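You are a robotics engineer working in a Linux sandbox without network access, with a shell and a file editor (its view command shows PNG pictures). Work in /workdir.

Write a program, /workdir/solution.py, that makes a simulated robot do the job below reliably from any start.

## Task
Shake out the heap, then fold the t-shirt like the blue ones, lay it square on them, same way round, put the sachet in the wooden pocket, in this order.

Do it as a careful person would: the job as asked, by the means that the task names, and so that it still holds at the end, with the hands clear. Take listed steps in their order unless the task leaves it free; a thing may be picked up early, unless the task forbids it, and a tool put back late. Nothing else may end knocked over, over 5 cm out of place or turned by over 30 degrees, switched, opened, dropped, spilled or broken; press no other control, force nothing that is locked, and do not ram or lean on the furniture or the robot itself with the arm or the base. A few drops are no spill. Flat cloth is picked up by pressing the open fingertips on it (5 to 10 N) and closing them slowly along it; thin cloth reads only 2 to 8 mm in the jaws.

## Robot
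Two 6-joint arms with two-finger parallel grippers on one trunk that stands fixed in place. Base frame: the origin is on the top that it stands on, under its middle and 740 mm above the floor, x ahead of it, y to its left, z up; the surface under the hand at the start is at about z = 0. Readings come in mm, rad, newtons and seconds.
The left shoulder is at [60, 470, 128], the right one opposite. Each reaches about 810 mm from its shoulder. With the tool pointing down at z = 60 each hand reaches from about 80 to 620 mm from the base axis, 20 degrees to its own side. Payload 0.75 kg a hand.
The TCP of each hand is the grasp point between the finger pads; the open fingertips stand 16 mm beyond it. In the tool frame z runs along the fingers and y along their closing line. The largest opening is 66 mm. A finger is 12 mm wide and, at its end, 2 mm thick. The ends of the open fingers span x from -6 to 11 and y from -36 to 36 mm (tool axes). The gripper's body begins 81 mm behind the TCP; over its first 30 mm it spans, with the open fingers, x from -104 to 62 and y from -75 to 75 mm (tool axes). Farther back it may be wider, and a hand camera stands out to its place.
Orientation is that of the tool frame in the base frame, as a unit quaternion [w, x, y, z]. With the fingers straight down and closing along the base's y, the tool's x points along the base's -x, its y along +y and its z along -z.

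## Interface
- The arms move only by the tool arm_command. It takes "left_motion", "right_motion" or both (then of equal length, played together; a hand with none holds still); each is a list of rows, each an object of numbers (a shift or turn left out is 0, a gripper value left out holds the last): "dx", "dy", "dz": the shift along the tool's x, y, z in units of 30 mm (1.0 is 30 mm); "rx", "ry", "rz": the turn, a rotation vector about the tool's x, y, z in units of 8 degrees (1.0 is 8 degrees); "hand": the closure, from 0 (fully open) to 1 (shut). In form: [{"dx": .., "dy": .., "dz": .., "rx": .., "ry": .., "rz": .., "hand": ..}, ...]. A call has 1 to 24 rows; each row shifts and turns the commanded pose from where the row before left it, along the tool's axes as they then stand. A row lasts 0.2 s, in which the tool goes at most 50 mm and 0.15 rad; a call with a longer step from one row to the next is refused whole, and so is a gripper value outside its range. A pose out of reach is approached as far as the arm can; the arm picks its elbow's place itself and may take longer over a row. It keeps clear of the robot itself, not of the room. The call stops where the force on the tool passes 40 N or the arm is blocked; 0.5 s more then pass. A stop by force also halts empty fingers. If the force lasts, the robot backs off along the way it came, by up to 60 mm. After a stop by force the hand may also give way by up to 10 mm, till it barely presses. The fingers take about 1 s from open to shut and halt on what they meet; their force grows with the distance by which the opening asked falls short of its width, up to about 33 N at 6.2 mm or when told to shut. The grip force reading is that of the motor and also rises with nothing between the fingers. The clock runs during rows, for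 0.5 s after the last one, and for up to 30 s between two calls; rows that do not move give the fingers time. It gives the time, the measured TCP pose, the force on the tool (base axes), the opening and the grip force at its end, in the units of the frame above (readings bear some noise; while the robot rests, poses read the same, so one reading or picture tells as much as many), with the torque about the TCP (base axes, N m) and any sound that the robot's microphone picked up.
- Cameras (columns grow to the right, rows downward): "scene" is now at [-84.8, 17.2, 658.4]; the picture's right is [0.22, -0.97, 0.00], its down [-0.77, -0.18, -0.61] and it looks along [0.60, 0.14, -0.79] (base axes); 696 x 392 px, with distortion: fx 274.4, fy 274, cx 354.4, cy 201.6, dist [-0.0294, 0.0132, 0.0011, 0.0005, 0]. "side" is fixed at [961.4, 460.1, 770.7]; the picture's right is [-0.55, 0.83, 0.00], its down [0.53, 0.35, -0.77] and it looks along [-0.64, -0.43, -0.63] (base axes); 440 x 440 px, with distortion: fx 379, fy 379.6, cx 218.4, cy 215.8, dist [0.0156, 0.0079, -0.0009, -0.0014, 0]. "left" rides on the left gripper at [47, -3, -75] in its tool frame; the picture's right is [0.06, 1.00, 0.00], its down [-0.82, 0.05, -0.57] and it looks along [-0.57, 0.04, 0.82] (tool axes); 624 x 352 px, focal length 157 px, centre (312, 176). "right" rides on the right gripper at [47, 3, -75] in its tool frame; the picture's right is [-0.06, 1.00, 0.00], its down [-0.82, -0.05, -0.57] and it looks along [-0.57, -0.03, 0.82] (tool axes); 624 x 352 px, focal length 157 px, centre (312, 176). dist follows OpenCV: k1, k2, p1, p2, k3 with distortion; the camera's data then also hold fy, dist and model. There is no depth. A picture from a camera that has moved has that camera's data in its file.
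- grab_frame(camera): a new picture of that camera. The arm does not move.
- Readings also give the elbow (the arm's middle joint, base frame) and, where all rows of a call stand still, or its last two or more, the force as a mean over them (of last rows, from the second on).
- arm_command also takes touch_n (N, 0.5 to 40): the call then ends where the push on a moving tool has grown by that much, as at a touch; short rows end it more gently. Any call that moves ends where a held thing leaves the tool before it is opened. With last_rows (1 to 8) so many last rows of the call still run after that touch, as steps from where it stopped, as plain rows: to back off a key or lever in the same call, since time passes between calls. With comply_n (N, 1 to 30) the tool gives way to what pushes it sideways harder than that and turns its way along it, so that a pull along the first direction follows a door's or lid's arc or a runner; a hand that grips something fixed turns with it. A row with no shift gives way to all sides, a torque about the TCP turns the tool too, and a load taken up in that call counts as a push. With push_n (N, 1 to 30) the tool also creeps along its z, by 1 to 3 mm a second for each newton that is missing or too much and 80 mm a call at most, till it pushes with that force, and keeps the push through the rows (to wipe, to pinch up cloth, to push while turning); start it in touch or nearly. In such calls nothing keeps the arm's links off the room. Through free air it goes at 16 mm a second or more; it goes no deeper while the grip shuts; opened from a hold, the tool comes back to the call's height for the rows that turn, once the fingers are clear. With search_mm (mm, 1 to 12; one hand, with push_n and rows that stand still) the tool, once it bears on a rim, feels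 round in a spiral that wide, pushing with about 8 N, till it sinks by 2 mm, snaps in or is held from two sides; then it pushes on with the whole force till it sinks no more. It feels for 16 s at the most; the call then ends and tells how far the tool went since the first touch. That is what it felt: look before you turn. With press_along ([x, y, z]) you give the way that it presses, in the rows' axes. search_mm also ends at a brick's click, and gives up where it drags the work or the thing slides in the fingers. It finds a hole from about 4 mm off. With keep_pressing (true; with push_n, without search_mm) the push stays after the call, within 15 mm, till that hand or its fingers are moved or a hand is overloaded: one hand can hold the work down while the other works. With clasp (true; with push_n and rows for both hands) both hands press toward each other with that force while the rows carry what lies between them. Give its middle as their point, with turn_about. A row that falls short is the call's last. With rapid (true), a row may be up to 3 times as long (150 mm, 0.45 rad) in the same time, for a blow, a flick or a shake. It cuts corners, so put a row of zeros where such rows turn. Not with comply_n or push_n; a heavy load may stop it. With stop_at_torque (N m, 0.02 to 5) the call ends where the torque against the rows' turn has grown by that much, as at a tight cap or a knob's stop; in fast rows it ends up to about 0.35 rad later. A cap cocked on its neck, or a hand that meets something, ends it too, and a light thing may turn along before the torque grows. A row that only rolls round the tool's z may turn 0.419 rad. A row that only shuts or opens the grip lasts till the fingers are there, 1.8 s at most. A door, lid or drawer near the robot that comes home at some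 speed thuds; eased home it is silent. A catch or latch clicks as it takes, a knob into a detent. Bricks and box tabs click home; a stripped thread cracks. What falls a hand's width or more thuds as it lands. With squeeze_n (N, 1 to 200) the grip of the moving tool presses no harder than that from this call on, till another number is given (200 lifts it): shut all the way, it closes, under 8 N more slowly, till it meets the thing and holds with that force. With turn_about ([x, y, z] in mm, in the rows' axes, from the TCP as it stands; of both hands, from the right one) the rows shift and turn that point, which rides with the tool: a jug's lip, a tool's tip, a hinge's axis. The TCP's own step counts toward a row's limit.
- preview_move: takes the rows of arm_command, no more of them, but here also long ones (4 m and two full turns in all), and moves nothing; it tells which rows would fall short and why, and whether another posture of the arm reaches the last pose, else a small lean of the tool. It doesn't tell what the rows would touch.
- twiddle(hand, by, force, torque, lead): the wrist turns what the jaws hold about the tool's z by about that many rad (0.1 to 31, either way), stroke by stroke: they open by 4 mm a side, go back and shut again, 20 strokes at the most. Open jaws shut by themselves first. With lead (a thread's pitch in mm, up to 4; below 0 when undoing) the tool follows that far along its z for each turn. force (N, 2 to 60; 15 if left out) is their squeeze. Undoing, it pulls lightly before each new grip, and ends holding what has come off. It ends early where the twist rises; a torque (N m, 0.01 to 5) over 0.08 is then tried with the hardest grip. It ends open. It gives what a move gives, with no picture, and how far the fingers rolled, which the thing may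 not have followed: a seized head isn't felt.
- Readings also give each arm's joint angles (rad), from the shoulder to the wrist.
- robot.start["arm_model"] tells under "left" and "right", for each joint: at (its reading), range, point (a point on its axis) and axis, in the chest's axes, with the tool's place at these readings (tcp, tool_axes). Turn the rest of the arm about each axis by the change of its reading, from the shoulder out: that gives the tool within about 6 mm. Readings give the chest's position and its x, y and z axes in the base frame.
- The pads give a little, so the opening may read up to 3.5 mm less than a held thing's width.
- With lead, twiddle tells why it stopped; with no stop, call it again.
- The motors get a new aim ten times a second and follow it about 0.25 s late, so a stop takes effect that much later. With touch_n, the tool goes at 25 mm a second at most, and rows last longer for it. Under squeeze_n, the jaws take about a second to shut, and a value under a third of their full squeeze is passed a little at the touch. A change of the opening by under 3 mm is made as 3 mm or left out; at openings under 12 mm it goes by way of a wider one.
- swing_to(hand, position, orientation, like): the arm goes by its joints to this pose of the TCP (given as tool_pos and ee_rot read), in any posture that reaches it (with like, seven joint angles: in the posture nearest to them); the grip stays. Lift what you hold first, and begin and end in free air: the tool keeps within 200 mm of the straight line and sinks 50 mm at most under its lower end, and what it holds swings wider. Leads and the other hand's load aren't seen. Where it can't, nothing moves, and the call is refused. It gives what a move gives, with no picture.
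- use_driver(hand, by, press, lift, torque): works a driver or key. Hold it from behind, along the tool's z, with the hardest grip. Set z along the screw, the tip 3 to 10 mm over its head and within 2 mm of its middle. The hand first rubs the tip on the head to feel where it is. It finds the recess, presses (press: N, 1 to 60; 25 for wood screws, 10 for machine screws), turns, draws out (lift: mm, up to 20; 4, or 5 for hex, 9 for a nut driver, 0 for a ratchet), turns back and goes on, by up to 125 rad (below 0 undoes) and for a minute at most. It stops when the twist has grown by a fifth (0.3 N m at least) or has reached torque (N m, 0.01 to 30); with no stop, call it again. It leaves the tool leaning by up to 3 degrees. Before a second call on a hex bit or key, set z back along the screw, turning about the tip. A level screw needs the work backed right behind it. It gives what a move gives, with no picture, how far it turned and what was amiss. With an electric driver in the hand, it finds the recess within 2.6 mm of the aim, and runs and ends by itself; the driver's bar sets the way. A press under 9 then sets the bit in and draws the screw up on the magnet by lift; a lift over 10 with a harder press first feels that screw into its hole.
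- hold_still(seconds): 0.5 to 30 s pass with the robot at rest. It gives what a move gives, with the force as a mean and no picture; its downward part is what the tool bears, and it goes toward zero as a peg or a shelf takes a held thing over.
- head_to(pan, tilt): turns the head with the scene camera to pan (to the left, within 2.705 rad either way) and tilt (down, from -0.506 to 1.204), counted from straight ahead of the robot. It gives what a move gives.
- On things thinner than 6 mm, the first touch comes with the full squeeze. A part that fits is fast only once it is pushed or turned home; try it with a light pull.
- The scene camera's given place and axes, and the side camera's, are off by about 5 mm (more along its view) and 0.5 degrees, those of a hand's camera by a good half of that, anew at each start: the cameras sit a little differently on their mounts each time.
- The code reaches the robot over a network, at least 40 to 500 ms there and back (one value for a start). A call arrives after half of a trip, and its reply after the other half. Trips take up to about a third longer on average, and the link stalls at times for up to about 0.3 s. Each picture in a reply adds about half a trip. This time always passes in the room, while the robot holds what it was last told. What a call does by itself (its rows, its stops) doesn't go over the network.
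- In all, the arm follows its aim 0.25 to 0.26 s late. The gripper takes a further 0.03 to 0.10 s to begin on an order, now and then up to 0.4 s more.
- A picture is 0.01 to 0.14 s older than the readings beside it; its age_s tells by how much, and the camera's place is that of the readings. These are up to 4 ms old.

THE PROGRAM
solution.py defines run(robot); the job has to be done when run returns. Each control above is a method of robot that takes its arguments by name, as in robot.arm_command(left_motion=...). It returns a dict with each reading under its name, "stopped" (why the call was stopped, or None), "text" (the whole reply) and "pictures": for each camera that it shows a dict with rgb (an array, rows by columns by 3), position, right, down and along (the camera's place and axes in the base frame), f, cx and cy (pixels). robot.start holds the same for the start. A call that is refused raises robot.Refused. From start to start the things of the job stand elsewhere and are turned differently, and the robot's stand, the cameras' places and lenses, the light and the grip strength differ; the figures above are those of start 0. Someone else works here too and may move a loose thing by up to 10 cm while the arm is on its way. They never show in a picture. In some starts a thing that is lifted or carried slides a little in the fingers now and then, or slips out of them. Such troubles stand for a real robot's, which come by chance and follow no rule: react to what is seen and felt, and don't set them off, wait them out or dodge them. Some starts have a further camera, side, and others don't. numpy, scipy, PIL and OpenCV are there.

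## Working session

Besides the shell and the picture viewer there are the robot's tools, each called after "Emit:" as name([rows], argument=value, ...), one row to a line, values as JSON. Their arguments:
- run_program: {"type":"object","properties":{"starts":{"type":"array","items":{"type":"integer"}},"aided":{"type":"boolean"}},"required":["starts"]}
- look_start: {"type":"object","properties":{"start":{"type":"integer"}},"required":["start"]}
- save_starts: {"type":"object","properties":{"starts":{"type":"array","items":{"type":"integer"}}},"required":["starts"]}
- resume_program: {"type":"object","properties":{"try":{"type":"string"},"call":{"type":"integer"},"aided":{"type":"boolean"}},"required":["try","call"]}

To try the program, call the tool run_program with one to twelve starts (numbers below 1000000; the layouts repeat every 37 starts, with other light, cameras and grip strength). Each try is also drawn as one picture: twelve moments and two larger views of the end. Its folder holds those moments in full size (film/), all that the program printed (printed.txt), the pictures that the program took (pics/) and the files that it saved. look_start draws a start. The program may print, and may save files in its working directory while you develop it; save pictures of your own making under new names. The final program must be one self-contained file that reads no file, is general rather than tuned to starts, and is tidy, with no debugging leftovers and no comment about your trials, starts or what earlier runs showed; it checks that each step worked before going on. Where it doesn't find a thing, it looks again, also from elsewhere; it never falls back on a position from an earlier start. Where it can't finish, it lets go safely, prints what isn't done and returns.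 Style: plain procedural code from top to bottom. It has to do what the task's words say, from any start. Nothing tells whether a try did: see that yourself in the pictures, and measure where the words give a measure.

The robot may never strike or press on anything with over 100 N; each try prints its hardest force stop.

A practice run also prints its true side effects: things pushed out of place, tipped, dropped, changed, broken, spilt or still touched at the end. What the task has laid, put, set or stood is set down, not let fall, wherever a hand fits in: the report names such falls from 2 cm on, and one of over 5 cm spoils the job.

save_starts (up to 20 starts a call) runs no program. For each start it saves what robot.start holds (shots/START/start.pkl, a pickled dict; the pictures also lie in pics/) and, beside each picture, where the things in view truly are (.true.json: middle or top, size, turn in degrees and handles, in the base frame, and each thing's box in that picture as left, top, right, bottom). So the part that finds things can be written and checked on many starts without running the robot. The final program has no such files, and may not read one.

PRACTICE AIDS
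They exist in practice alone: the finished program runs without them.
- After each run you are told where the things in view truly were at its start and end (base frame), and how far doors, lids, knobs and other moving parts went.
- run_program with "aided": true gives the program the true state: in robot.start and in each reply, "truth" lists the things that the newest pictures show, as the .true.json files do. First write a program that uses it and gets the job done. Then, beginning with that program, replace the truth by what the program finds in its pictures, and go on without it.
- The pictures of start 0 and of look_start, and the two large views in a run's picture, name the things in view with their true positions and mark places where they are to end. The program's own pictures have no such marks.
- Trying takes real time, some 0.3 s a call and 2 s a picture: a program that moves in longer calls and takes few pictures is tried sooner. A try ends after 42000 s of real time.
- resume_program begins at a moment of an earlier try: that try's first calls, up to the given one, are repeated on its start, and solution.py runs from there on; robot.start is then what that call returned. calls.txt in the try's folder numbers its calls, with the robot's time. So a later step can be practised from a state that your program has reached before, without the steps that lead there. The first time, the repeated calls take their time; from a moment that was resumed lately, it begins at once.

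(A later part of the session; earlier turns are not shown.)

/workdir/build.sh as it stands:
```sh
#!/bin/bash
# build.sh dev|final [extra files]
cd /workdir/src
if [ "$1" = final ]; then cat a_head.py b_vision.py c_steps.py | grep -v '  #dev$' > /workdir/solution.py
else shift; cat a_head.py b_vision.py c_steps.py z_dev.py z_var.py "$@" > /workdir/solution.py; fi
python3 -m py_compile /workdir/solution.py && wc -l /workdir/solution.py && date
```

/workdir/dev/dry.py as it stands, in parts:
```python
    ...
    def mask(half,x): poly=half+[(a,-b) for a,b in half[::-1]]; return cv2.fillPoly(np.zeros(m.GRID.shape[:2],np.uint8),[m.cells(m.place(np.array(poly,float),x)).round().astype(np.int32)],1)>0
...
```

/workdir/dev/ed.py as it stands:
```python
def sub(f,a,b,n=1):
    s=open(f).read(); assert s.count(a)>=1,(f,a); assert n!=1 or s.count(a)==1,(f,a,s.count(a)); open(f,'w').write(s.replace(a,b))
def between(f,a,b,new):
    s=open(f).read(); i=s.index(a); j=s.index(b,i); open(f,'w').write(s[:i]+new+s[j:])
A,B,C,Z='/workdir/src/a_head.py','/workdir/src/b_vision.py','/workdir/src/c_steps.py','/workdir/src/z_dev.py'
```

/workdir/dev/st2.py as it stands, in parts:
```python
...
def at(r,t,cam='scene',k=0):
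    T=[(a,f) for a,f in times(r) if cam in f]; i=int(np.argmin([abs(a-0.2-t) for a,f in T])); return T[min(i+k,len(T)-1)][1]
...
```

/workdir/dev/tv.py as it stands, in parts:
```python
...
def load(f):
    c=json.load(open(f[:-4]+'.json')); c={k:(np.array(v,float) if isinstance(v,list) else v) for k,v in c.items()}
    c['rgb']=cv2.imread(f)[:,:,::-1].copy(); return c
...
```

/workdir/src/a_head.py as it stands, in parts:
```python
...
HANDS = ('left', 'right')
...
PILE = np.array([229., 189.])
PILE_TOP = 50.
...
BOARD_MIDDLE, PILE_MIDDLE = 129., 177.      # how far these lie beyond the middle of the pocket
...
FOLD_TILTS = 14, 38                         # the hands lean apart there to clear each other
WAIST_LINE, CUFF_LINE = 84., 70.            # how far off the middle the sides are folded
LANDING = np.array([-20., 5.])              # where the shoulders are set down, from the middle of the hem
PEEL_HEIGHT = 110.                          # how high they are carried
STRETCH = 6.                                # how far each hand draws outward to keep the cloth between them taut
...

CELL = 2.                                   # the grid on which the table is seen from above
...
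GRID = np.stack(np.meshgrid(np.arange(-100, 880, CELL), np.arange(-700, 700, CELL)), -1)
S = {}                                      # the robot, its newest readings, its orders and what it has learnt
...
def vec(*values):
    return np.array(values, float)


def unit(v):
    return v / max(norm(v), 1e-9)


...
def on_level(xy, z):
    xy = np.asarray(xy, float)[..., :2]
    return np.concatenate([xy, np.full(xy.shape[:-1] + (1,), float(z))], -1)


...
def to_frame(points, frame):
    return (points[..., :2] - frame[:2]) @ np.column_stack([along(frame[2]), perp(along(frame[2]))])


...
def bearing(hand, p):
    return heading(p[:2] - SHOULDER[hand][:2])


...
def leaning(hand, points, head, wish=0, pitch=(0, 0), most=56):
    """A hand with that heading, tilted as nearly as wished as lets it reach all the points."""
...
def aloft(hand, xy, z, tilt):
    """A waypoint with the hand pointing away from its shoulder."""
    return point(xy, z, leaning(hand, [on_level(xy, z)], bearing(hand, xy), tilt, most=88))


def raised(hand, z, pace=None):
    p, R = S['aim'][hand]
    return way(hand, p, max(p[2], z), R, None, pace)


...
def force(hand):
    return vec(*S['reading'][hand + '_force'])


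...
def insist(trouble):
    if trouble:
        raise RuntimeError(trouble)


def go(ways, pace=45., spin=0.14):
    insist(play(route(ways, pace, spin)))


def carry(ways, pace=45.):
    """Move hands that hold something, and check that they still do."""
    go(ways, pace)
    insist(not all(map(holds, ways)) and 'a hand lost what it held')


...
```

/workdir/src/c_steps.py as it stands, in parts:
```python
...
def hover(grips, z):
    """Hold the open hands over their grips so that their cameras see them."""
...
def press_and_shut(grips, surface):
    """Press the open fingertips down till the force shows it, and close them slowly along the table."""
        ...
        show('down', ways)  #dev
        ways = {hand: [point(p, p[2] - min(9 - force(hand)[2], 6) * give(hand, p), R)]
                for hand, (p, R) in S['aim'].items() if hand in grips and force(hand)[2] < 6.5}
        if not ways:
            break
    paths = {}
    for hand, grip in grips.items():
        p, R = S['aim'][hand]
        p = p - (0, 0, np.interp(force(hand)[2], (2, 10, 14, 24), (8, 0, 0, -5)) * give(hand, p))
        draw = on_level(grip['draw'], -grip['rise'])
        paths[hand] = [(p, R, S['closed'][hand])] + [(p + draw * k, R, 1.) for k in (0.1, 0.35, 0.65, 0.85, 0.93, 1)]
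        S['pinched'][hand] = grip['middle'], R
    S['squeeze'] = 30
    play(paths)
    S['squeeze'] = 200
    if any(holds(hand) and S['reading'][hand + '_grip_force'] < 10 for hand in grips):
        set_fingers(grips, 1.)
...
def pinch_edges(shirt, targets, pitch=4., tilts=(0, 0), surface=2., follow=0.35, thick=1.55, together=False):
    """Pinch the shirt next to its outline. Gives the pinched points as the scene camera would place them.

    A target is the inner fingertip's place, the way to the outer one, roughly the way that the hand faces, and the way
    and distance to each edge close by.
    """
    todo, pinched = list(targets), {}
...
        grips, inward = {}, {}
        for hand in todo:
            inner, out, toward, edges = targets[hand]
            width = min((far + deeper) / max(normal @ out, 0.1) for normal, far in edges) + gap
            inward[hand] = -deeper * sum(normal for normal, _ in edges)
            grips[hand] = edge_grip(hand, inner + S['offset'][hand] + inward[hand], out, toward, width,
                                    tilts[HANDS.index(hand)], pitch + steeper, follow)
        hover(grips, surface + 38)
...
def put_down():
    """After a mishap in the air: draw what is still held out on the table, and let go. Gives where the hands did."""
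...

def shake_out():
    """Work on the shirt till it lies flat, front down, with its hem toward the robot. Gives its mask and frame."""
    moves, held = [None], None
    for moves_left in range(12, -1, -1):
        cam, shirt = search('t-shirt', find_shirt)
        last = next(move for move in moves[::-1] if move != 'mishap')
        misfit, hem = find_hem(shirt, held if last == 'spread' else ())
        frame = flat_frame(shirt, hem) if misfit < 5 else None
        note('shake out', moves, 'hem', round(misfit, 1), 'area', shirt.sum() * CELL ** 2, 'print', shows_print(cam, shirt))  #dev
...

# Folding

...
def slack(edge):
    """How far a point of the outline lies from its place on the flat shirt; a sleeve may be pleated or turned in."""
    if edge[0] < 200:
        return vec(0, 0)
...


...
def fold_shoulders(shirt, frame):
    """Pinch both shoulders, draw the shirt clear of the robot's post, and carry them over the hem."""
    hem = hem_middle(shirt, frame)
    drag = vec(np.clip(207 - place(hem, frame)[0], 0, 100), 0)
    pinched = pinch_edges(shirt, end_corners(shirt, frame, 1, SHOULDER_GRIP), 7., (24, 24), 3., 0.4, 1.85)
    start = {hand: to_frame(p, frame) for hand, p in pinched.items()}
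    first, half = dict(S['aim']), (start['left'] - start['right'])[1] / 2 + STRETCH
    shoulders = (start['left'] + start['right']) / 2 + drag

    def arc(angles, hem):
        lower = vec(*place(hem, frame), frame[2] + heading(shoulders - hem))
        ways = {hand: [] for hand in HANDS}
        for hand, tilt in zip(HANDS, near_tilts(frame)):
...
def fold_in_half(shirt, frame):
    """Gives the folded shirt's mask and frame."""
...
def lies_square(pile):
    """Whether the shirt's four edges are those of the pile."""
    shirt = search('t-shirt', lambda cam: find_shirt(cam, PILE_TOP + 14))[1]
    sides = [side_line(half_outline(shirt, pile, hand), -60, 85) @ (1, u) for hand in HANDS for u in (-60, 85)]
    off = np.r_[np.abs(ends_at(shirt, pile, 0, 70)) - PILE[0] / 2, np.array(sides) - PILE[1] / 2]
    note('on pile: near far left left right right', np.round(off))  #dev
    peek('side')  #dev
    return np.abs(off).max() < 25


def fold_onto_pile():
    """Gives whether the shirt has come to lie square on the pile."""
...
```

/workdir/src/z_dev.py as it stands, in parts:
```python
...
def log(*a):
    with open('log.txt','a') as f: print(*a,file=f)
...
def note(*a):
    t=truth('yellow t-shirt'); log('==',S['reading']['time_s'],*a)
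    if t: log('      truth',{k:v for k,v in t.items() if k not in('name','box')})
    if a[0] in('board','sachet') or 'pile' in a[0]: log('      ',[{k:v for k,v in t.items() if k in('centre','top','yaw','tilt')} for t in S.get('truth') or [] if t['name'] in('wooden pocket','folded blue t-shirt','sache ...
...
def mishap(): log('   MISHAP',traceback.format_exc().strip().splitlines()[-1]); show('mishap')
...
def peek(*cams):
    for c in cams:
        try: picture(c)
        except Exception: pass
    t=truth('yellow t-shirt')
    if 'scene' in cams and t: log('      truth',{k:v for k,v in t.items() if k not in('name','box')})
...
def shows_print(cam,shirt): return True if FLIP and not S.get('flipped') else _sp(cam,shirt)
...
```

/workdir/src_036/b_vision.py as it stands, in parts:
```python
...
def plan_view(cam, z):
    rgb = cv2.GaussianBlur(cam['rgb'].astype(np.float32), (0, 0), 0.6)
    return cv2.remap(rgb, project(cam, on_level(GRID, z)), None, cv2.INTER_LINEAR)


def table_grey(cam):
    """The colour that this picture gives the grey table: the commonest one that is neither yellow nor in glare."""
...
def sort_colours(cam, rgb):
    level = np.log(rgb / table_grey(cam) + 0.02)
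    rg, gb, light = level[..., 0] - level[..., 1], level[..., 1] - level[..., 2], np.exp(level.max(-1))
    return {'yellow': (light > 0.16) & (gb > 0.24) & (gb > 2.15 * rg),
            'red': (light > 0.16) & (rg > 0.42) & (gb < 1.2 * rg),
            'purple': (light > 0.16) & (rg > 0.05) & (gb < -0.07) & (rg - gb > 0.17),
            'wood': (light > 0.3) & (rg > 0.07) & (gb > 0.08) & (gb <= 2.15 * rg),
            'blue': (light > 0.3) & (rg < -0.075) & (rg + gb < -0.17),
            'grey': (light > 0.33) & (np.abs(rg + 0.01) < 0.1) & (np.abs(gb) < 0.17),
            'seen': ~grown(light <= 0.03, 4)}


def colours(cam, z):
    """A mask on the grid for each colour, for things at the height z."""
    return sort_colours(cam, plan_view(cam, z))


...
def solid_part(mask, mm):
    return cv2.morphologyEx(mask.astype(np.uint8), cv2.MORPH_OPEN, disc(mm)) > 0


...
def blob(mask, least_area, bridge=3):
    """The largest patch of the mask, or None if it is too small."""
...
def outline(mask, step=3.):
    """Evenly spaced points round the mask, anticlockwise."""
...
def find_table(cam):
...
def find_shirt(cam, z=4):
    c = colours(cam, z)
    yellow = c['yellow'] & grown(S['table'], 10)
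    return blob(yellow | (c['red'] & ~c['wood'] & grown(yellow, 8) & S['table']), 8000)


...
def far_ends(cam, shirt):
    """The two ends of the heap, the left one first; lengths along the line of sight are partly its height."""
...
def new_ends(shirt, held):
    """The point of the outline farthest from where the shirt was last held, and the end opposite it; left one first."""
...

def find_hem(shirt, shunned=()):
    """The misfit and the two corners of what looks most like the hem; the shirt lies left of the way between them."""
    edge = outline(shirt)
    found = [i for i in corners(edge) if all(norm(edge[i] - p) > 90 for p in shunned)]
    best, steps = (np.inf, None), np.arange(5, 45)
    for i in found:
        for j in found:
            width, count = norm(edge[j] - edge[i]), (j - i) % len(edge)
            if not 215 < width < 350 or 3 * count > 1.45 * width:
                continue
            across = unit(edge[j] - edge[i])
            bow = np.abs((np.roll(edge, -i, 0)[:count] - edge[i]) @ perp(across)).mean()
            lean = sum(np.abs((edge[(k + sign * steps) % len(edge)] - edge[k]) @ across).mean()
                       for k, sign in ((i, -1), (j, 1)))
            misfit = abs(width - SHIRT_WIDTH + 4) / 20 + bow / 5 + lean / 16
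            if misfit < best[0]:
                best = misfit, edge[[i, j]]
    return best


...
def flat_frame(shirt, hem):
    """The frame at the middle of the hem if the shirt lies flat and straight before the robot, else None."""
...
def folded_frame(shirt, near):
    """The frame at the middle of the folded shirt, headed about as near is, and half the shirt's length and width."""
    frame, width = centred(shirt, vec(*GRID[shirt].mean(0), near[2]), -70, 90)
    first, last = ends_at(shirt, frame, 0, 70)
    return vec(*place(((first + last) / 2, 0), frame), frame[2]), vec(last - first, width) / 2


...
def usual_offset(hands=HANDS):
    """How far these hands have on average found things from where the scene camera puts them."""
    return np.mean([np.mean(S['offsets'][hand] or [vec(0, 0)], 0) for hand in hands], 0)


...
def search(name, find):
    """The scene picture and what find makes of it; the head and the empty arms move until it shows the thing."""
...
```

View /workdir/view/m.png

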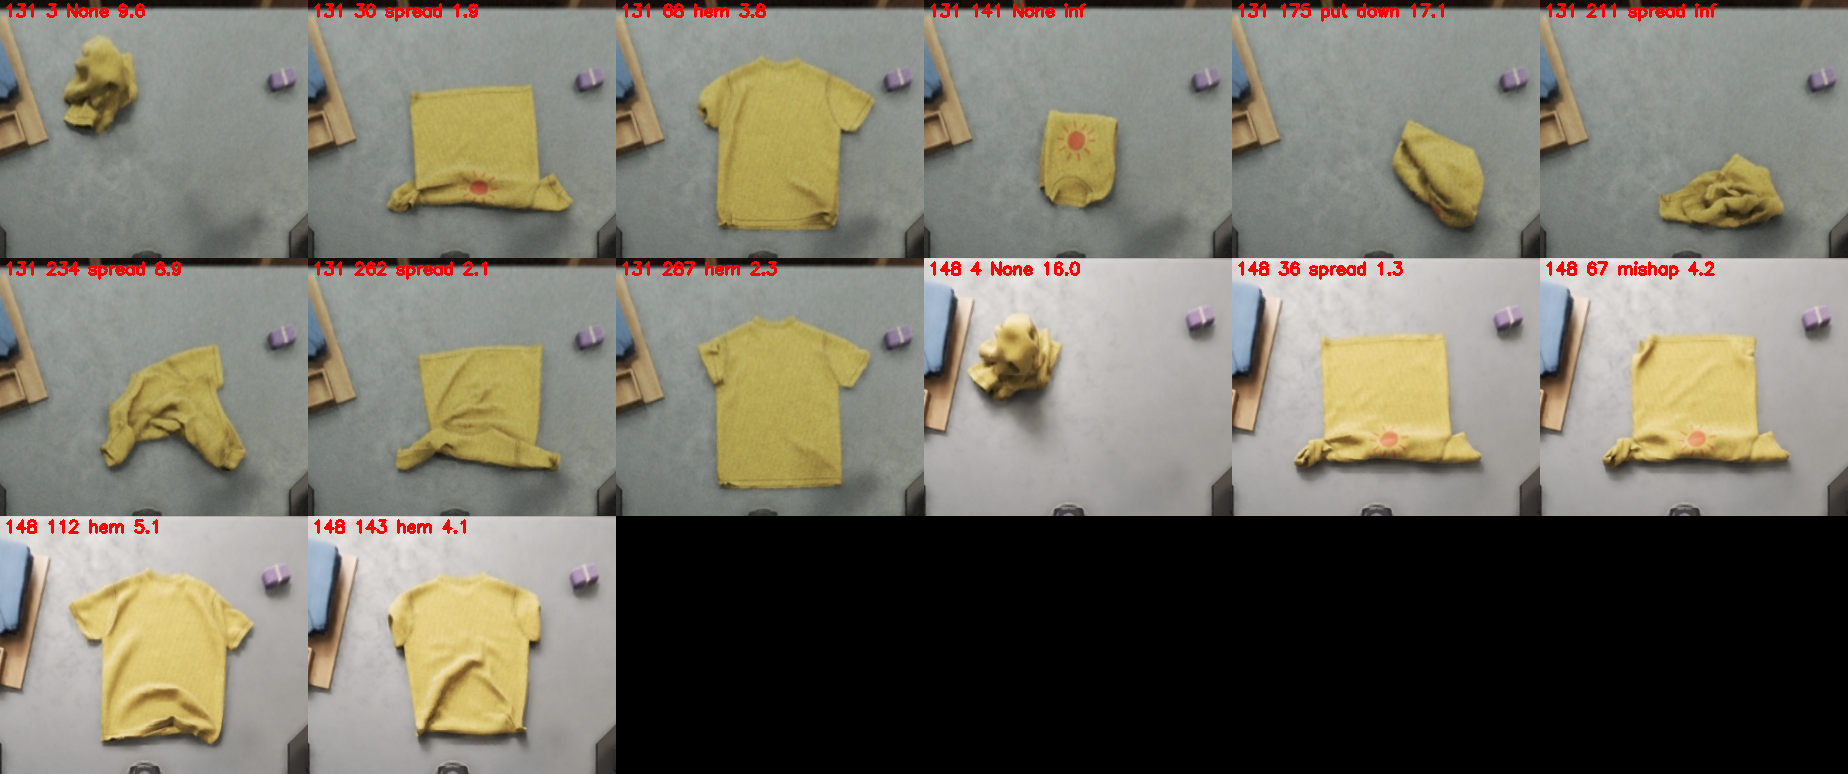

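```bash
cd /workdir/runs && cat > /tmp/g.py <<'EOF'
import sys,glob,re,os; sys.path.insert(0,'/workdir/dev'); sys.path.insert(0,'/workdir')
from tv import load
import numpy as np, cv2, solution as m
from st2 import times, at
r='037_start144'; m.S['table']=m.find_table(load(sorted(glob.glob(r+'/pics/*_scene.png'))[1]))
cam=load(at(r,196.5)); rgb=m.plan_view(cam,64); sh=m.find_shirt(cam,64); c=m.colours(cam,64)
level=np.log(rgb/m.table_grey(cam)+0.02); rg,gb=level[...,0]-level[...,1],level[...,1]-level[...,2]
print(m.table_grey(cam))
x,y=m.GRID[...,0],m.GRID[...,1]
for name,k in(('shirt',sh&(x>260)&c['yellow']),('wood',sh&(x<215)&c['yellow'])):
    print(name,k.sum(),np.percentile(rgb[k],[2,50,98],axis=0).round(),'gb',np.percentile(gb[k],[0.5,2,10,50,90,98]).round(2),'rg',np.percentile(rg[k],[2,50,98]).round(2))
im=rgb.astype(np.uint8); o=im.copy(); o[c['yellow']]=(0,160,0); o[sh&~c['yellow']]=(0,0,255)
f=lambda a:cv2.resize(a[360:560,80:320][::-1].transpose(1,0,2)[::-1,:,::-1].copy(),None,fx=3,fy=3,interpolation=0)
cv2.imwrite('/workdir/view/m.png',np.hstack([f(im),f(o)]))
EOF
python3 /tmp/g.py
```

```text
[238.20367 234.03658 222.59804]
shirt 9696 [[183. 147.  72.]
 [254. 254. 153.]
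 [255. 255. 186.]] gb [0.24 0.26 0.3  0.44 0.61 0.66] rg [-0.02 -0.02  0.2 ]
wood 569 [[ 93.  73.  39.]
 [255. 239. 170.]
 [255. 252. 186.]] gb [0.24 0.24 0.25 0.28 0.31 0.54] rg [-0.01  0.05  0.2 ]
```

View /workdir/view/m.png

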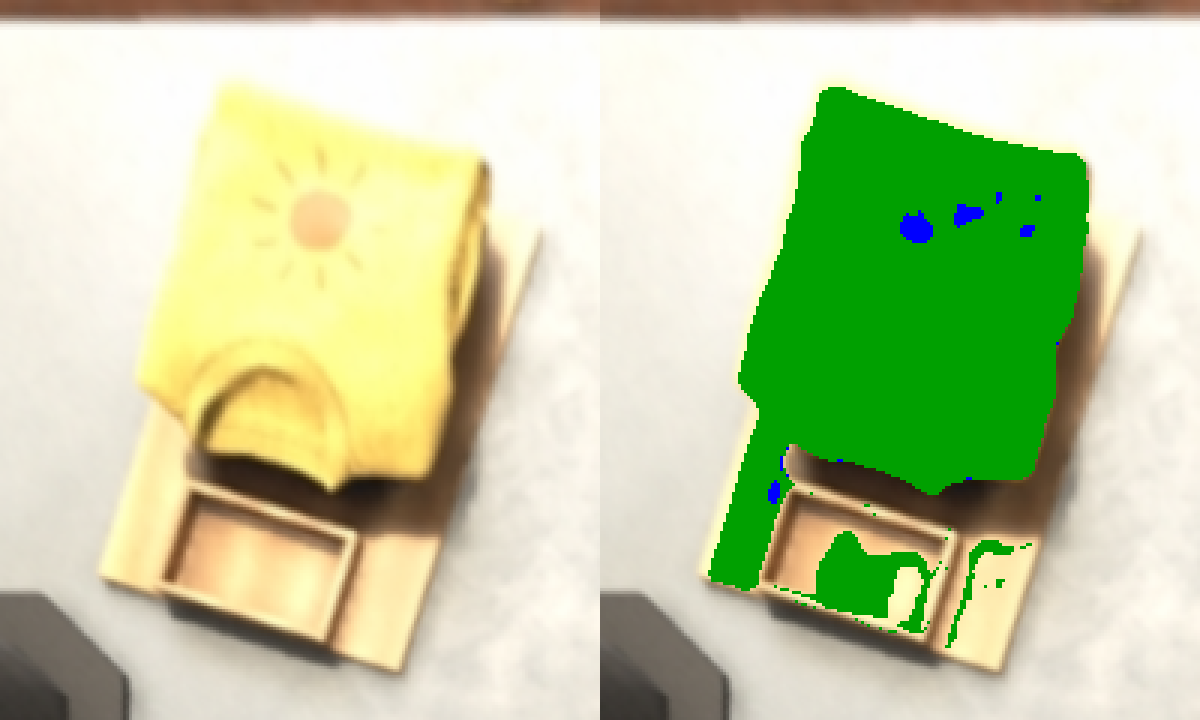

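```bash
cd /workdir && cp -r src src_037 && cat > /tmp/e3.py <<'EOF'
import sys; sys.path.insert(0,'/workdir/dev')
from ed import *
sub(A,"WAIST_LINE, CUFF_LINE = 84., 70. ","WAIST_LINE, CUFF_LINE = 83., 67. ")
sub(A,"CUFF = np.array([284., 232.])","CUFF = np.array([281., 232.])")
sub(A,"LANDING = np.array([-20., 5.])","LANDING = np.array([-17., 5.])")
sub(C,"if edge[0] < CUFF[0] + 16 else vec(-12, 14)","if edge[0] < CUFF[0] + 19 else vec(-12, 8)")
sub(B,"""    return {'yellow': (light > 0.16) & (gb > 0.24) & (gb > 2.15 * rg),""",
"""    glare = (rgb[..., 0] > 248) & (rgb[..., 1] < 252)
    return {'yellow': (light > 0.16) & (gb > 0.24 + 0.18 * glare) & (gb > 2.15 * rg),""")
sub(C,"np.interp(force(hand)[2], (2, 10, 14, 24), (8, 0, 0, -5))","np.interp(force(hand)[2], (3, 12, 17, 25), (8, 0, 0, -3.5))")
sub(C,"SHOULDER_GRIP), 7., (24, 24), 3., 0.4, 1.85)","SHOULDER_GRIP), 3.5, (24, 24), 3., 0.4, 1.85)")
sub(C,"(4, 5, -5, 0.8 * thick), (8, 9, 3, 0)):","(4, 5, -4, 0.8 * thick), (8, 9, 3, 0)):")
# shake out
sub(B,"def find_hem(shirt, shunned=()):",'''def sleeve_ends(shirt, hem):
    """The ends of the sleeves of a shirt that lies open; left one first."""
    edge = outline(shirt, 4.)
    across = edge @ (hem[1] - hem[0])
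    ends = edge[[across.argmin(), across.argmax()]]
    return ends[np.argsort(-ends[:, 1])]


def find_hem(shirt, shunned=()):''')
between(C,"def shake_out():","# Folding",'''def take_off_pile():
    """If the shirt lies on the pile, lift it off and draw it out on the table. Gives where it was let go."""
    shirt = search('t-shirt', lambda cam: find_shirt(cam, PILE_TOP + 14))[1]
    top = GRID[shirt & over_pile(GRID)]
    if len(top) * CELL ** 2 < 2500:
        return None
    p = top.mean(0) + usual_offset(['left'])
    grips = {'left': plain_grip('left', p, vec(0, 0), PILE_TOP)}
    hover(grips, PILE_TOP + 70)
    press_and_shut(grips, PILE_TOP + 14)
    carry({'left': [raised('left', 200, 25), aloft('left', p, 470, 55)]})
    return put_down()


def next_move(cam, shirt, moves, held, strict):
    """What to do with the shirt as it lies: the move's name and its arguments."""
    last = next(move for move in moves[::-1] if move != 'mishap')
    misfit, hem = find_hem(shirt, held if last == 'spread' else ())
    area, straight = shirt.sum() * CELL ** 2, misfit < (4 if strict else 5.5)
    frame = flat_frame(shirt, hem) if straight else None
    note('shake out', moves, 'hem', round(misfit, 1), 'area', area, 'print', shows_print(cam, shirt))  #dev
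    if frame is not None:
        return ('crosswise', (shirt, hem)) if shows_print(cam, shirt) else ('flat', (shirt, frame))
    lies_open = area > 115000 and misfit < 8
    if area > 70000 and misfit < 8 if last in ('spread', 'crosswise') else lies_open and straight:
        first = hem[:, 0 if last == 'crosswise' else 1].argmax()
        stuck = moves[-2:] == ['mishap'] * 2 or moves[-3:] == ['hem'] * 3
        if not stuck and max(map(distance, HANDS, hem[[first, 1 - first]])) < 735:
            return 'hem', (cam, shirt, hem, first)
    ends = sleeve_ends(shirt, hem) if lies_open else far_ends(cam, shirt) if held is None else new_ends(shirt, held)
    stretch = list(map(distance, HANDS, ends))
    if max(stretch) > 735:
        return 'nearer', (ends, np.argmax(stretch))
    half = 185 if held is None and area < 36000 else min(185, norm(ends[0] - ends[1]) / 2)
    return 'spread', (cam, shirt, ends, half)


def shake_out():
    """Work on the shirt till it lies flat, front down, with its hem toward the robot. Gives its mask and frame."""
    actions = {'spread': spread_heap, 'hem': lay_from_hem, 'crosswise': lay_crosswise, 'nearer': draw_nearer}
    moves, held = [None], None
    for moves_left in range(14, -1, -1):
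        try:
            cam, shirt = search('t-shirt', find_shirt)
            if over_pile(GRID[shirt]).sum() * CELL ** 2 > 2500:
                move, held = 'put down', take_off_pile()
            else:
                move, arguments = next_move(cam, shirt, moves, held, moves_left > 6)
                if move == 'flat':
                    return arguments
                held = actions[move](*arguments)
        except RuntimeError:
            mishap()  #dev
            laid = put_down()
            move, held = ('mishap', held) if laid is None else ('put down', laid)
        moves.append(move)
    raise RuntimeError('the t-shirt does not come to lie flat')


''')
EOF
echo drafted
```

```text
drafted
```

```bash
cd /workdir && python3 - <<'EOF'
s=open('/tmp/e3.py').read(); s=s[:s.index('between(C,"def shake_out():"')]
s+='''
between(C,"def pinch_heap(ends, takers):","    grips = {hand: grip_at(",\'\'\'def plain_grip(hand, p, out, level=0.):
    """A grip with both fingertips on the cloth, near an end of it that faces out."""
    return {'middle': p, 'out': out, 'span': 36, 'rise': 0, 'draw': -4 * out, 'peek': 0,
            'R': leaning(hand, [on_level(p, level - 8), on_level(p, level + 110)], bearing(hand, p), 24)}


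def pinch_heap(ends, takers):
    """Pinch ends of the heap; takers tells which hand takes which end."""
    def grip_at(hand, p):
        return plain_grip(hand, p, unit(ends[takers[hand]] - ends[1 - takers[hand]]))

\'\'\')
sub(C,"def shake_out():",\'\'\'def take_off_pile(p):
    """Pinch the shirt at p on the pile, lift it clear and draw it out on the table. Gives where it was let go."""
    grips = {'left': plain_grip('left', p + usual_offset(['left']), vec(0, 0), PILE_TOP)}
    hover(grips, PILE_TOP + 70)
    press_and_shut(grips, PILE_TOP + 14)
    carry({'left': [raised('left', 200, 25), aloft('left', p, 470, 55)]})
    return put_down()


def shake_out():\'\'\')
sub(C,"for moves_left in range(12, -1, -1):","for moves_left in range(14, -1, -1):")
sub(C,"""        frame = flat_frame(shirt, hem) if misfit < 5 else None
""","""        straight = misfit < (4 if moves_left > 6 else 5.5)
        frame = flat_frame(shirt, hem) if straight else None
""")
sub(C,"""        ends = far_ends(cam, shirt) if held is None else new_ends(shirt, held)
        stretch, area = list(map(distance, HANDS, ends)), shirt.sum() * CELL ** 2
        by_hem = area > 70000 and misfit < 8 if last in ('spread', 'crosswise') else area > 115000 and misfit < 5.5
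""","""        area, on_pile = shirt.sum() * CELL ** 2, cloth_on_pile(cam)
        lies_open = area > 115000 and misfit < 8
        ends = sleeve_ends(shirt, hem) if lies_open else far_ends(cam, shirt) if held is None else new_ends(shirt, held)
        stretch = list(map(distance, HANDS, ends))
        by_hem = area > 70000 and misfit < 8 if last in ('spread', 'crosswise') else lies_open and straight
""")
sub(C,"""            if by_hem and frame is not None:
""","""            if on_pile is not None:
                move, held = 'put down', take_off_pile(on_pile)
            elif by_hem and frame is not None:
""")
sub(B,"def far_ends(cam, shirt):",\'\'\'def cloth_on_pile(cam):
    """The middle of what lies of the shirt on the pile, or None."""
    top = (np.abs(to_frame(GRID, S['board']) - (PILE_MIDDLE, 0)) < PILE / 2 - 20).all(-1)
    cloth = blob(colours(cam, PILE_TOP + 10)['yellow'] & top, 1500)
    return None if cloth is None else GRID[cloth].mean(0)


def far_ends(cam, shirt):\'\'\')
# sides
sub(C,"""    for find, bite, line, tops in (waist, 16, WAIST_LINE, (7, 7)), (cuff, 18, CUFF_LINE, (9, 13)):
""","""    at_waist, at_cuff = (waist, 16, WAIST_LINE, (7, 7)), (cuff, 18, CUFF_LINE, (9, 13))
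    for find, bite, line, tops in at_waist, at_cuff, at_waist:
""")
sub(C,"Fold in the sides at the hem, then at the sleeves. Gives the shirt's new mask.","Fold in the sides at the hem, at the sleeves, and at the hem again if it has opened. Gives the shirt's mask.")
sub(C,"if edge[1] > 122}","if edge[1] > line + 36 + 16 * (find is cuff)}".replace("line + 36 + 16 * (find is cuff)","119"))
# neatness
sub(B,"def off_pile(cam, pile):",\'\'\'def is_neat(shirt, frame):
    """Whether the folded shirt fills its rectangle, and will be as wide as the pile once hanging has eased it."""
    box = np.ptp(to_frame(outline(shirt), frame), axis=0)
    width = 2 * folded_frame(shirt, frame)[1][1]
    log('   neat', round(shirt.sum() * CELL ** 2 / box.prod(), 2), round(width))  #dev
    return shirt.sum() * CELL ** 2 > 0.82 * box.prod() and -22 < width - PILE[1] < 9


def off_pile(cam, pile):\'\'\')
sub(C,"""def fold_onto_pile():
    \\"\\"\\"Gives whether the shirt has come to lie square on the pile.\\"\\"\\"
""","""def fold_onto_pile(may_refold):
    \\"\\"\\"Gives whether the shirt has come to lie square on the pile.\\"\\"\\"
""")
sub(C,"""    shirt, frame = fold_in_half(shirt, frame)
""","""    shirt, frame = fold_in_half(shirt, frame)
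    insist(may_refold and not is_neat(shirt, frame) and 'the t-shirt is not folded neatly')
""")
sub(C,"""        for tries_left in (1, 0):
            try:
                if not fold_onto_pile():
                    print('Not done: the t-shirt is on the pile, but its edges are not square with it.')
                break
""","""        for tries_left in (3, 2, 1, 0):
            try:
                if not fold_onto_pile(tries_left > 1):
                    insist(tries_left and 'the t-shirt does not lie square')
                    print('Not done: the t-shirt is on the pile, but its edges are not square with it.')
                break
""")
# sachet
sub(C,"""    seen = board + on_level(usual_offset(), 0) if seen is None else seen
""","""    expected = board + on_level(usual_offset(), 0)
    if seen is None or norm(seen[:2] - expected[:2]) > 20:
        seen = expected
""")
sub(C,"""        u, v = to_frame(sachet, board)
""","""        u, v = to_frame(sachet, board) - (8, 4)     # it is higher in the pocket, and so seems farther off
""")
sub(C,"if abs(u) < 34 and abs(v) < 70:","if abs(u) < 17 and abs(v) < 23:")
sub(C,"BOARD_TOP if -45 < u < 60 and","BOARD_TOP if abs(u) < 52 and")
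'''
open('/tmp/e3.py','w').write(s)
EOF
python3 /tmp/e3.py && ./build.sh dev && diff <(cat src_037/[abc]_*.py) <(cat src/[abc]_*.py) | head -230; cd runs; python3 /tmp/g.py
```

```text
1661 /workdir/solution.py
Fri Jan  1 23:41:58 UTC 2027
38,39c38,39
< WAIST_LINE, CUFF_LINE = 84., 70.            # how far off the middle the sides are folded
< LANDING = np.array([-20., 5.])              # where the shoulders are set down, from the middle of the hem
---
> WAIST_LINE, CUFF_LINE = 83., 67.            # how far off the middle the sides are folded
> LANDING = np.array([-17., 5.])              # where the shoulders are set down, from the middle of the hem
42c42
< CUFF = np.array([284., 232.])               # where a cuff is on the flat shirt, from the middle of the hem
---
> CUFF = np.array([281., 232.])               # where a cuff is on the flat shirt, from the middle of the hem
397c397,398
<     return {'yellow': (light > 0.16) & (gb > 0.24) & (gb > 2.15 * rg),
---
>     glare = (rgb[..., 0] > 248) & (rgb[..., 1] < 252)
>     return {'yellow': (light > 0.16) & (gb > 0.24 + 0.18 * glare) & (gb > 2.15 * rg),
606a608,614
> def cloth_on_pile(cam):
>     """The middle of what lies of the shirt on the pile, or None."""
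>     top = (np.abs(to_frame(GRID, S['board']) - (PILE_MIDDLE, 0)) < PILE / 2 - 20).all(-1)
>     cloth = blob(colours(cam, PILE_TOP + 10)['yellow'] & top, 1500)
>     return None if cloth is None else GRID[cloth].mean(0)
> 
> 
631a640,647
> def sleeve_ends(shirt, hem):
>     """The ends of the sleeves of a shirt that lies open; left one first."""
>     edge = outline(shirt, 4.)
>     across = edge @ (hem[1] - hem[0])
>     ends = edge[[across.argmin(), across.argmax()]]
>     return ends[np.argsort(-ends[:, 1])]
> 
> 
706a723,730
> def is_neat(shirt, frame):
>     """Whether the folded shirt fills its rectangle, and will be as wide as the pile once hanging has eased it."""
>     box = np.ptp(to_frame(outline(shirt), frame), axis=0)
>     width = 2 * folded_frame(shirt, frame)[1][1]
>     log('   neat', round(shirt.sum() * CELL ** 2 / box.prod(), 2), round(width))  #dev
>     return shirt.sum() * CELL ** 2 > 0.82 * box.prod() and -22 < width - PILE[1] < 9
> 
> 
853c877
<         p = p - (0, 0, np.interp(force(hand)[2], (2, 10, 14, 24), (8, 0, 0, -5)) * give(hand, p))
---
>         p = p - (0, 0, np.interp(force(hand)[2], (3, 12, 17, 25), (8, 0, 0, -3.5)) * give(hand, p))
885c909
<     for deeper, gap, steeper, least in ((0, 9, 0, thick), (4, 5, -5, 0.8 * thick), (8, 9, 3, 0)):
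---
>     for deeper, gap, steeper, least in ((0, 9, 0, thick), (4, 5, -4, 0.8 * thick), (8, 9, 3, 0)):
958a983,988
> def plain_grip(hand, p, out, level=0.):
>     """A grip with both fingertips on the cloth, near an end of it that faces out."""
>     return {'middle': p, 'out': out, 'span': 36, 'rise': 0, 'draw': -4 * out, 'peek': 0,
>             'R': leaning(hand, [on_level(p, level - 8), on_level(p, level + 110)], bearing(hand, p), 24)}
> 
> 
961,963d990
<     on_pile = (np.abs(to_frame(ends, S['board']) - (PILE_MIDDLE, 0)) < PILE / 2 - 15).all(1).any()
<     insist(on_pile and 'the t-shirt lies crumpled on the pile')
< 
965,967c992
<         out = unit(ends[takers[hand]] - ends[1 - takers[hand]])
<         return {'middle': p, 'out': out, 'span': 36, 'rise': 0, 'draw': -4 * out, 'peek': 0,
<                 'R': leaning(hand, [on_level(p, -8), on_level(p, 110)], bearing(hand, p), 24)}
---
>         return plain_grip(hand, p, unit(ends[takers[hand]] - ends[1 - takers[hand]]))
1063a1089,1097
> def take_off_pile(p):
>     """Pinch the shirt at p on the pile, lift it clear and draw it out on the table. Gives where it was let go."""
>     grips = {'left': plain_grip('left', p + usual_offset(['left']), vec(0, 0), PILE_TOP)}
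>     hover(grips, PILE_TOP + 70)
>     press_and_shut(grips, PILE_TOP + 14)
>     carry({'left': [raised('left', 200, 25), aloft('left', p, 470, 55)]})
>     return put_down()
> 
> 
1067c1101
<     for moves_left in range(12, -1, -1):
---
>     for moves_left in range(14, -1, -1):
1071c1105,1106
<         frame = flat_frame(shirt, hem) if misfit < 5 else None
---
>         straight = misfit < (4 if moves_left > 6 else 5.5)
>         frame = flat_frame(shirt, hem) if straight else None
1076,1078c1111,1115
<         ends = far_ends(cam, shirt) if held is None else new_ends(shirt, held)
<         stretch, area = list(map(distance, HANDS, ends)), shirt.sum() * CELL ** 2
<         by_hem = area > 70000 and misfit < 8 if last in ('spread', 'crosswise') else area > 115000 and misfit < 5.5
---
>         area, on_pile = shirt.sum() * CELL ** 2, cloth_on_pile(cam)
>         lies_open = area > 115000 and misfit < 8
>         ends = sleeve_ends(shirt, hem) if lies_open else far_ends(cam, shirt) if held is None else new_ends(shirt, held)
>         stretch = list(map(distance, HANDS, ends))
>         by_hem = area > 70000 and misfit < 8 if last in ('spread', 'crosswise') else lies_open and straight
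1084c1121,1123
<             if by_hem and frame is not None:
---
>             if on_pile is not None:
>                 move, held = 'put down', take_off_pile(on_pile)
>             elif by_hem and frame is not None:
1123c1162
<     return 0.75 * (CUFF - edge) if edge[0] < CUFF[0] + 16 else vec(-12, 14)
---
>     return 0.75 * (CUFF - edge) if edge[0] < CUFF[0] + 19 else vec(-12, 8)
1155,1156c1194,1196
<     """Fold in the sides at the hem, then at the sleeves. Gives the shirt's new mask."""
<     for find, bite, line, tops in (waist, 16, WAIST_LINE, (7, 7)), (cuff, 18, CUFF_LINE, (9, 13)):
---
>     """Fold in the sides at the hem, at the sleeves, and at the hem again if it has opened. Gives the shirt's mask."""
>     at_waist, at_cuff = (waist, 16, WAIST_LINE, (7, 7)), (cuff, 18, CUFF_LINE, (9, 13))
>     for find, bite, line, tops in at_waist, at_cuff, at_waist:
1160c1200
<             edges = {hand: edge for hand, edge in edges.items() if edge[1] > 122}
---
>             edges = {hand: edge for hand, edge in edges.items() if edge[1] > 119}
1205c1245
<     pinched = pinch_edges(shirt, end_corners(shirt, frame, 1, SHOULDER_GRIP), 7., (24, 24), 3., 0.4, 1.85)
---
>     pinched = pinch_edges(shirt, end_corners(shirt, frame, 1, SHOULDER_GRIP), 3.5, (24, 24), 3., 0.4, 1.85)
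1424c1464
< def fold_onto_pile():
---
> def fold_onto_pile(may_refold):
1428a1469
>     insist(may_refold and not is_neat(shirt, frame) and 'the t-shirt is not folded neatly')
1496c1537,1539
<     seen = board + on_level(usual_offset(), 0) if seen is None else seen
---
>     expected = board + on_level(usual_offset(), 0)
>     if seen is None or norm(seen[:2] - expected[:2]) > 20:
>         seen = expected
1506c1549
<         u, v = to_frame(sachet, board)
---
>         u, v = to_frame(sachet, board) - (8, 4)     # it is higher in the pocket, and so seems farther off
1508c1551
<         if abs(u) < 34 and abs(v) < 70:
---
>         if abs(u) < 17 and abs(v) < 23:
1514c1557
<             height = take_sachet(hand, sachet, BOARD_TOP if -45 < u < 60 and abs(v) < BOARD[1] / 2 else 0)
---
>             height = take_sachet(hand, sachet, BOARD_TOP if abs(u) < 52 and abs(v) < BOARD[1] / 2 else 0)
1539c1582
<         for tries_left in (1, 0):
---
>         for tries_left in (3, 2, 1, 0):
1541c1584,1585
<                 if not fold_onto_pile():
---
>                 if not fold_onto_pile(tries_left > 1):
>                     insist(tries_left and 'the t-shirt does not lie square')
[238.20367 234.03658 222.59804]
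shirt 9129 [[182. 146.  71.]
 [254. 254. 152.]
 [255. 255. 186.]] gb [0.24 0.26 0.31 0.45 0.61 0.66] rg [-0.02 -0.02  0.2 ]
wood 21 [[ 55.  39.  15.]
 [ 91.  70.  36.]
 [197. 177. 112.]] gb [0.39 0.39 0.42 0.57 0.77 0.81] rg [0.08 0.21 0.31]
```

View /workdir/view/m.png

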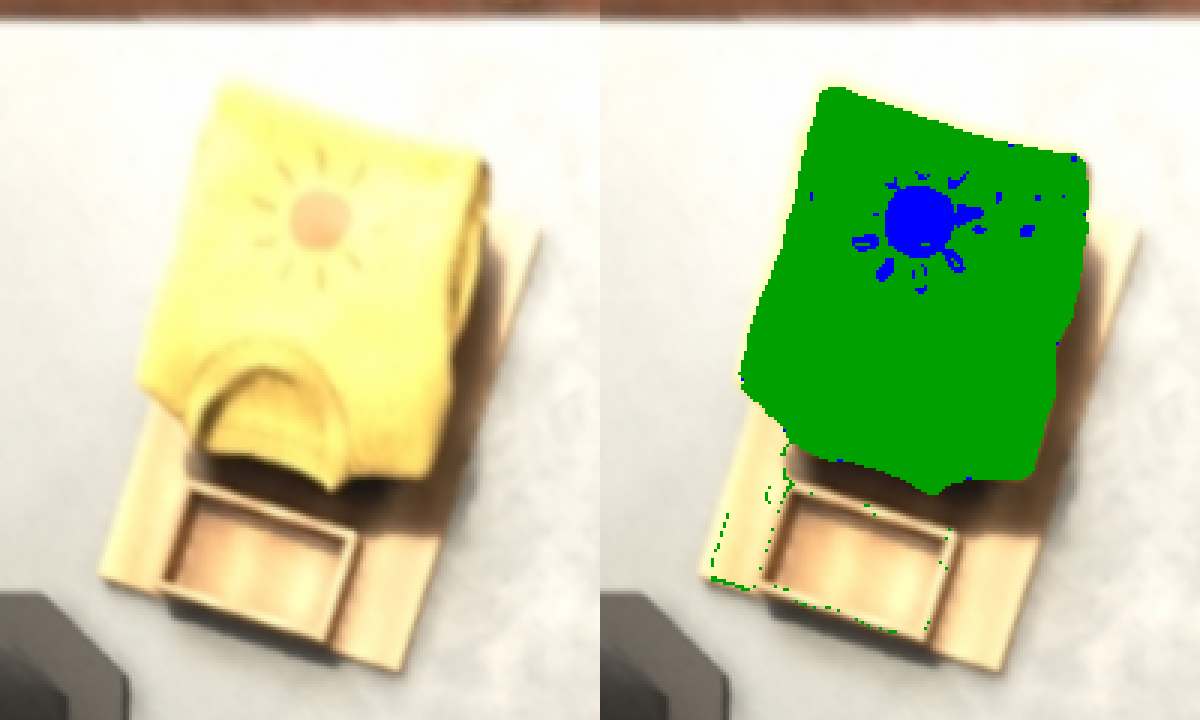

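```bash
cd /workdir && cat > /tmp/e4.py <<'EOF'
import sys; sys.path.insert(0,'/workdir/dev')
from ed import *
sub(C,'''    """Whether the shirt's four edges are those of the pile."""''','''    """Whether the shirt has the pile's edges and size; its near and right faces show, and add to its outline."""''')
sub(C,"""    note('on pile: near far left left right right', np.round(off))  #dev
    peek('side')  #dev
    return np.abs(off).max() < 25
""","""    note('on pile: near far left left right right', np.round(off))  #dev
    peek('side')  #dev
    off -= (9, 0, 0, 0, 8, 5)
    larger = off[[0, 2, 3]] + off[[1, 4, 5]]
    return np.abs(off).max() < 22 and -33 < larger.min() and larger.max() < 27
""")
EOF
python3 /tmp/e4.py; ./build.sh dev; cd runs; cat > /tmp/g2.py <<'EOF'
import sys,glob,re,os; sys.path.insert(0,'/workdir/dev'); sys.path.insert(0,'/workdir')
from tv import load
import numpy as np, cv2, solution as m
from multiprocessing import Pool
def f(p):
    try: cam=load(p)
    except Exception: return 0,0,p
    rgb=np.maximum(cam['rgb'],1).astype(np.float32)
    if 'scene' not in p: rgb[...,2]*=np.where(rgb[...,1]>247,rgb[...,2]/255,1); rgb[134:]=0
    if (rgb[...,0]>248).sum()<50: return 0,0,p
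    cam['rgb']=rgb; v=m.plan_view(cam,4); level=np.log(v/m.table_grey(cam)+0.02); rg,gb=level[...,0]-level[...,1],level[...,1]-level[...,2]
    old=(np.exp(level.max(-1))>.16)&(gb>.24)&(gb>2.15*rg); new=m.sort_colours(cam,v)['yellow']
    return int(m.solid_part(old&~new,2).sum()*4),int(old.sum()*4),p
fs=[p for p in sorted(glob.glob('03[57]_*/pics/*.png')+glob.glob('025_*/pics/*.png')) if 'side' not in p]
with Pool(8) as P: R=P.map(f,fs,20)
R.sort(reverse=True); print(len(R))
seen=set()
for x in R[:200]:
    k=(x[2].split('/')[0],x[2].split('_')[-1])
    if k not in seen and x[0]>40: seen.add(k); print(x)
EOF
nproc; time python3 /tmp/g2.py
```

```text
1663 /workdir/solution.py
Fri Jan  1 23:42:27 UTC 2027
2
1214
(55900, 159456, '035_start137/pics/040_scene.png')
(18692, 70932, '037_start146/pics/158_scene.png')
(15048, 90092, '037_start144/pics/150_scene.png')
(10416, 65136, '037_start153/pics/167_scene.png')
(9168, 19624, '037_start150/pics/026_right.png')
(8104, 32328, '037_start150/pics/000_left.png')
(7860, 20616, '037_start148/pics/057_right.png')
(6616, 20996, '035_start137/pics/026_right.png')
(4824, 21300, '035_start133/pics/083_left.png')
(4184, 19136, '037_start151/pics/076_right.png')
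(2452, 20348, '037_start152/pics/077_right.png')
(2056, 79824, '037_start142/pics/143_scene.png')
(1832, 57584, '035_start140/pics/139_scene.png')
(1476, 17552, '035_start137/pics/074_left.png')
(1312, 20556, '037_start153/pics/078_left.png')
(628, 79112, '037_start151/pics/171_scene.png')
(516, 28468, '037_start144/pics/000_right.png')
(512, 29020, '035_start133/pics/008_right.png')
(488, 16028, '037_start143/pics/079_left.png')
(480, 21624, '035_start130/pics/027_right.png')
(248, 41144, '035_start136/pics/000_scene.png')
(212, 6492, '037_start153/pics/000_right.png')
(80, 12264, '035_start131/pics/176_left.png')
(72, 19628, '037_start151/pics/075_left.png')
real	0m29.825s
user	0m49.284s
sys	0m9.073s
```

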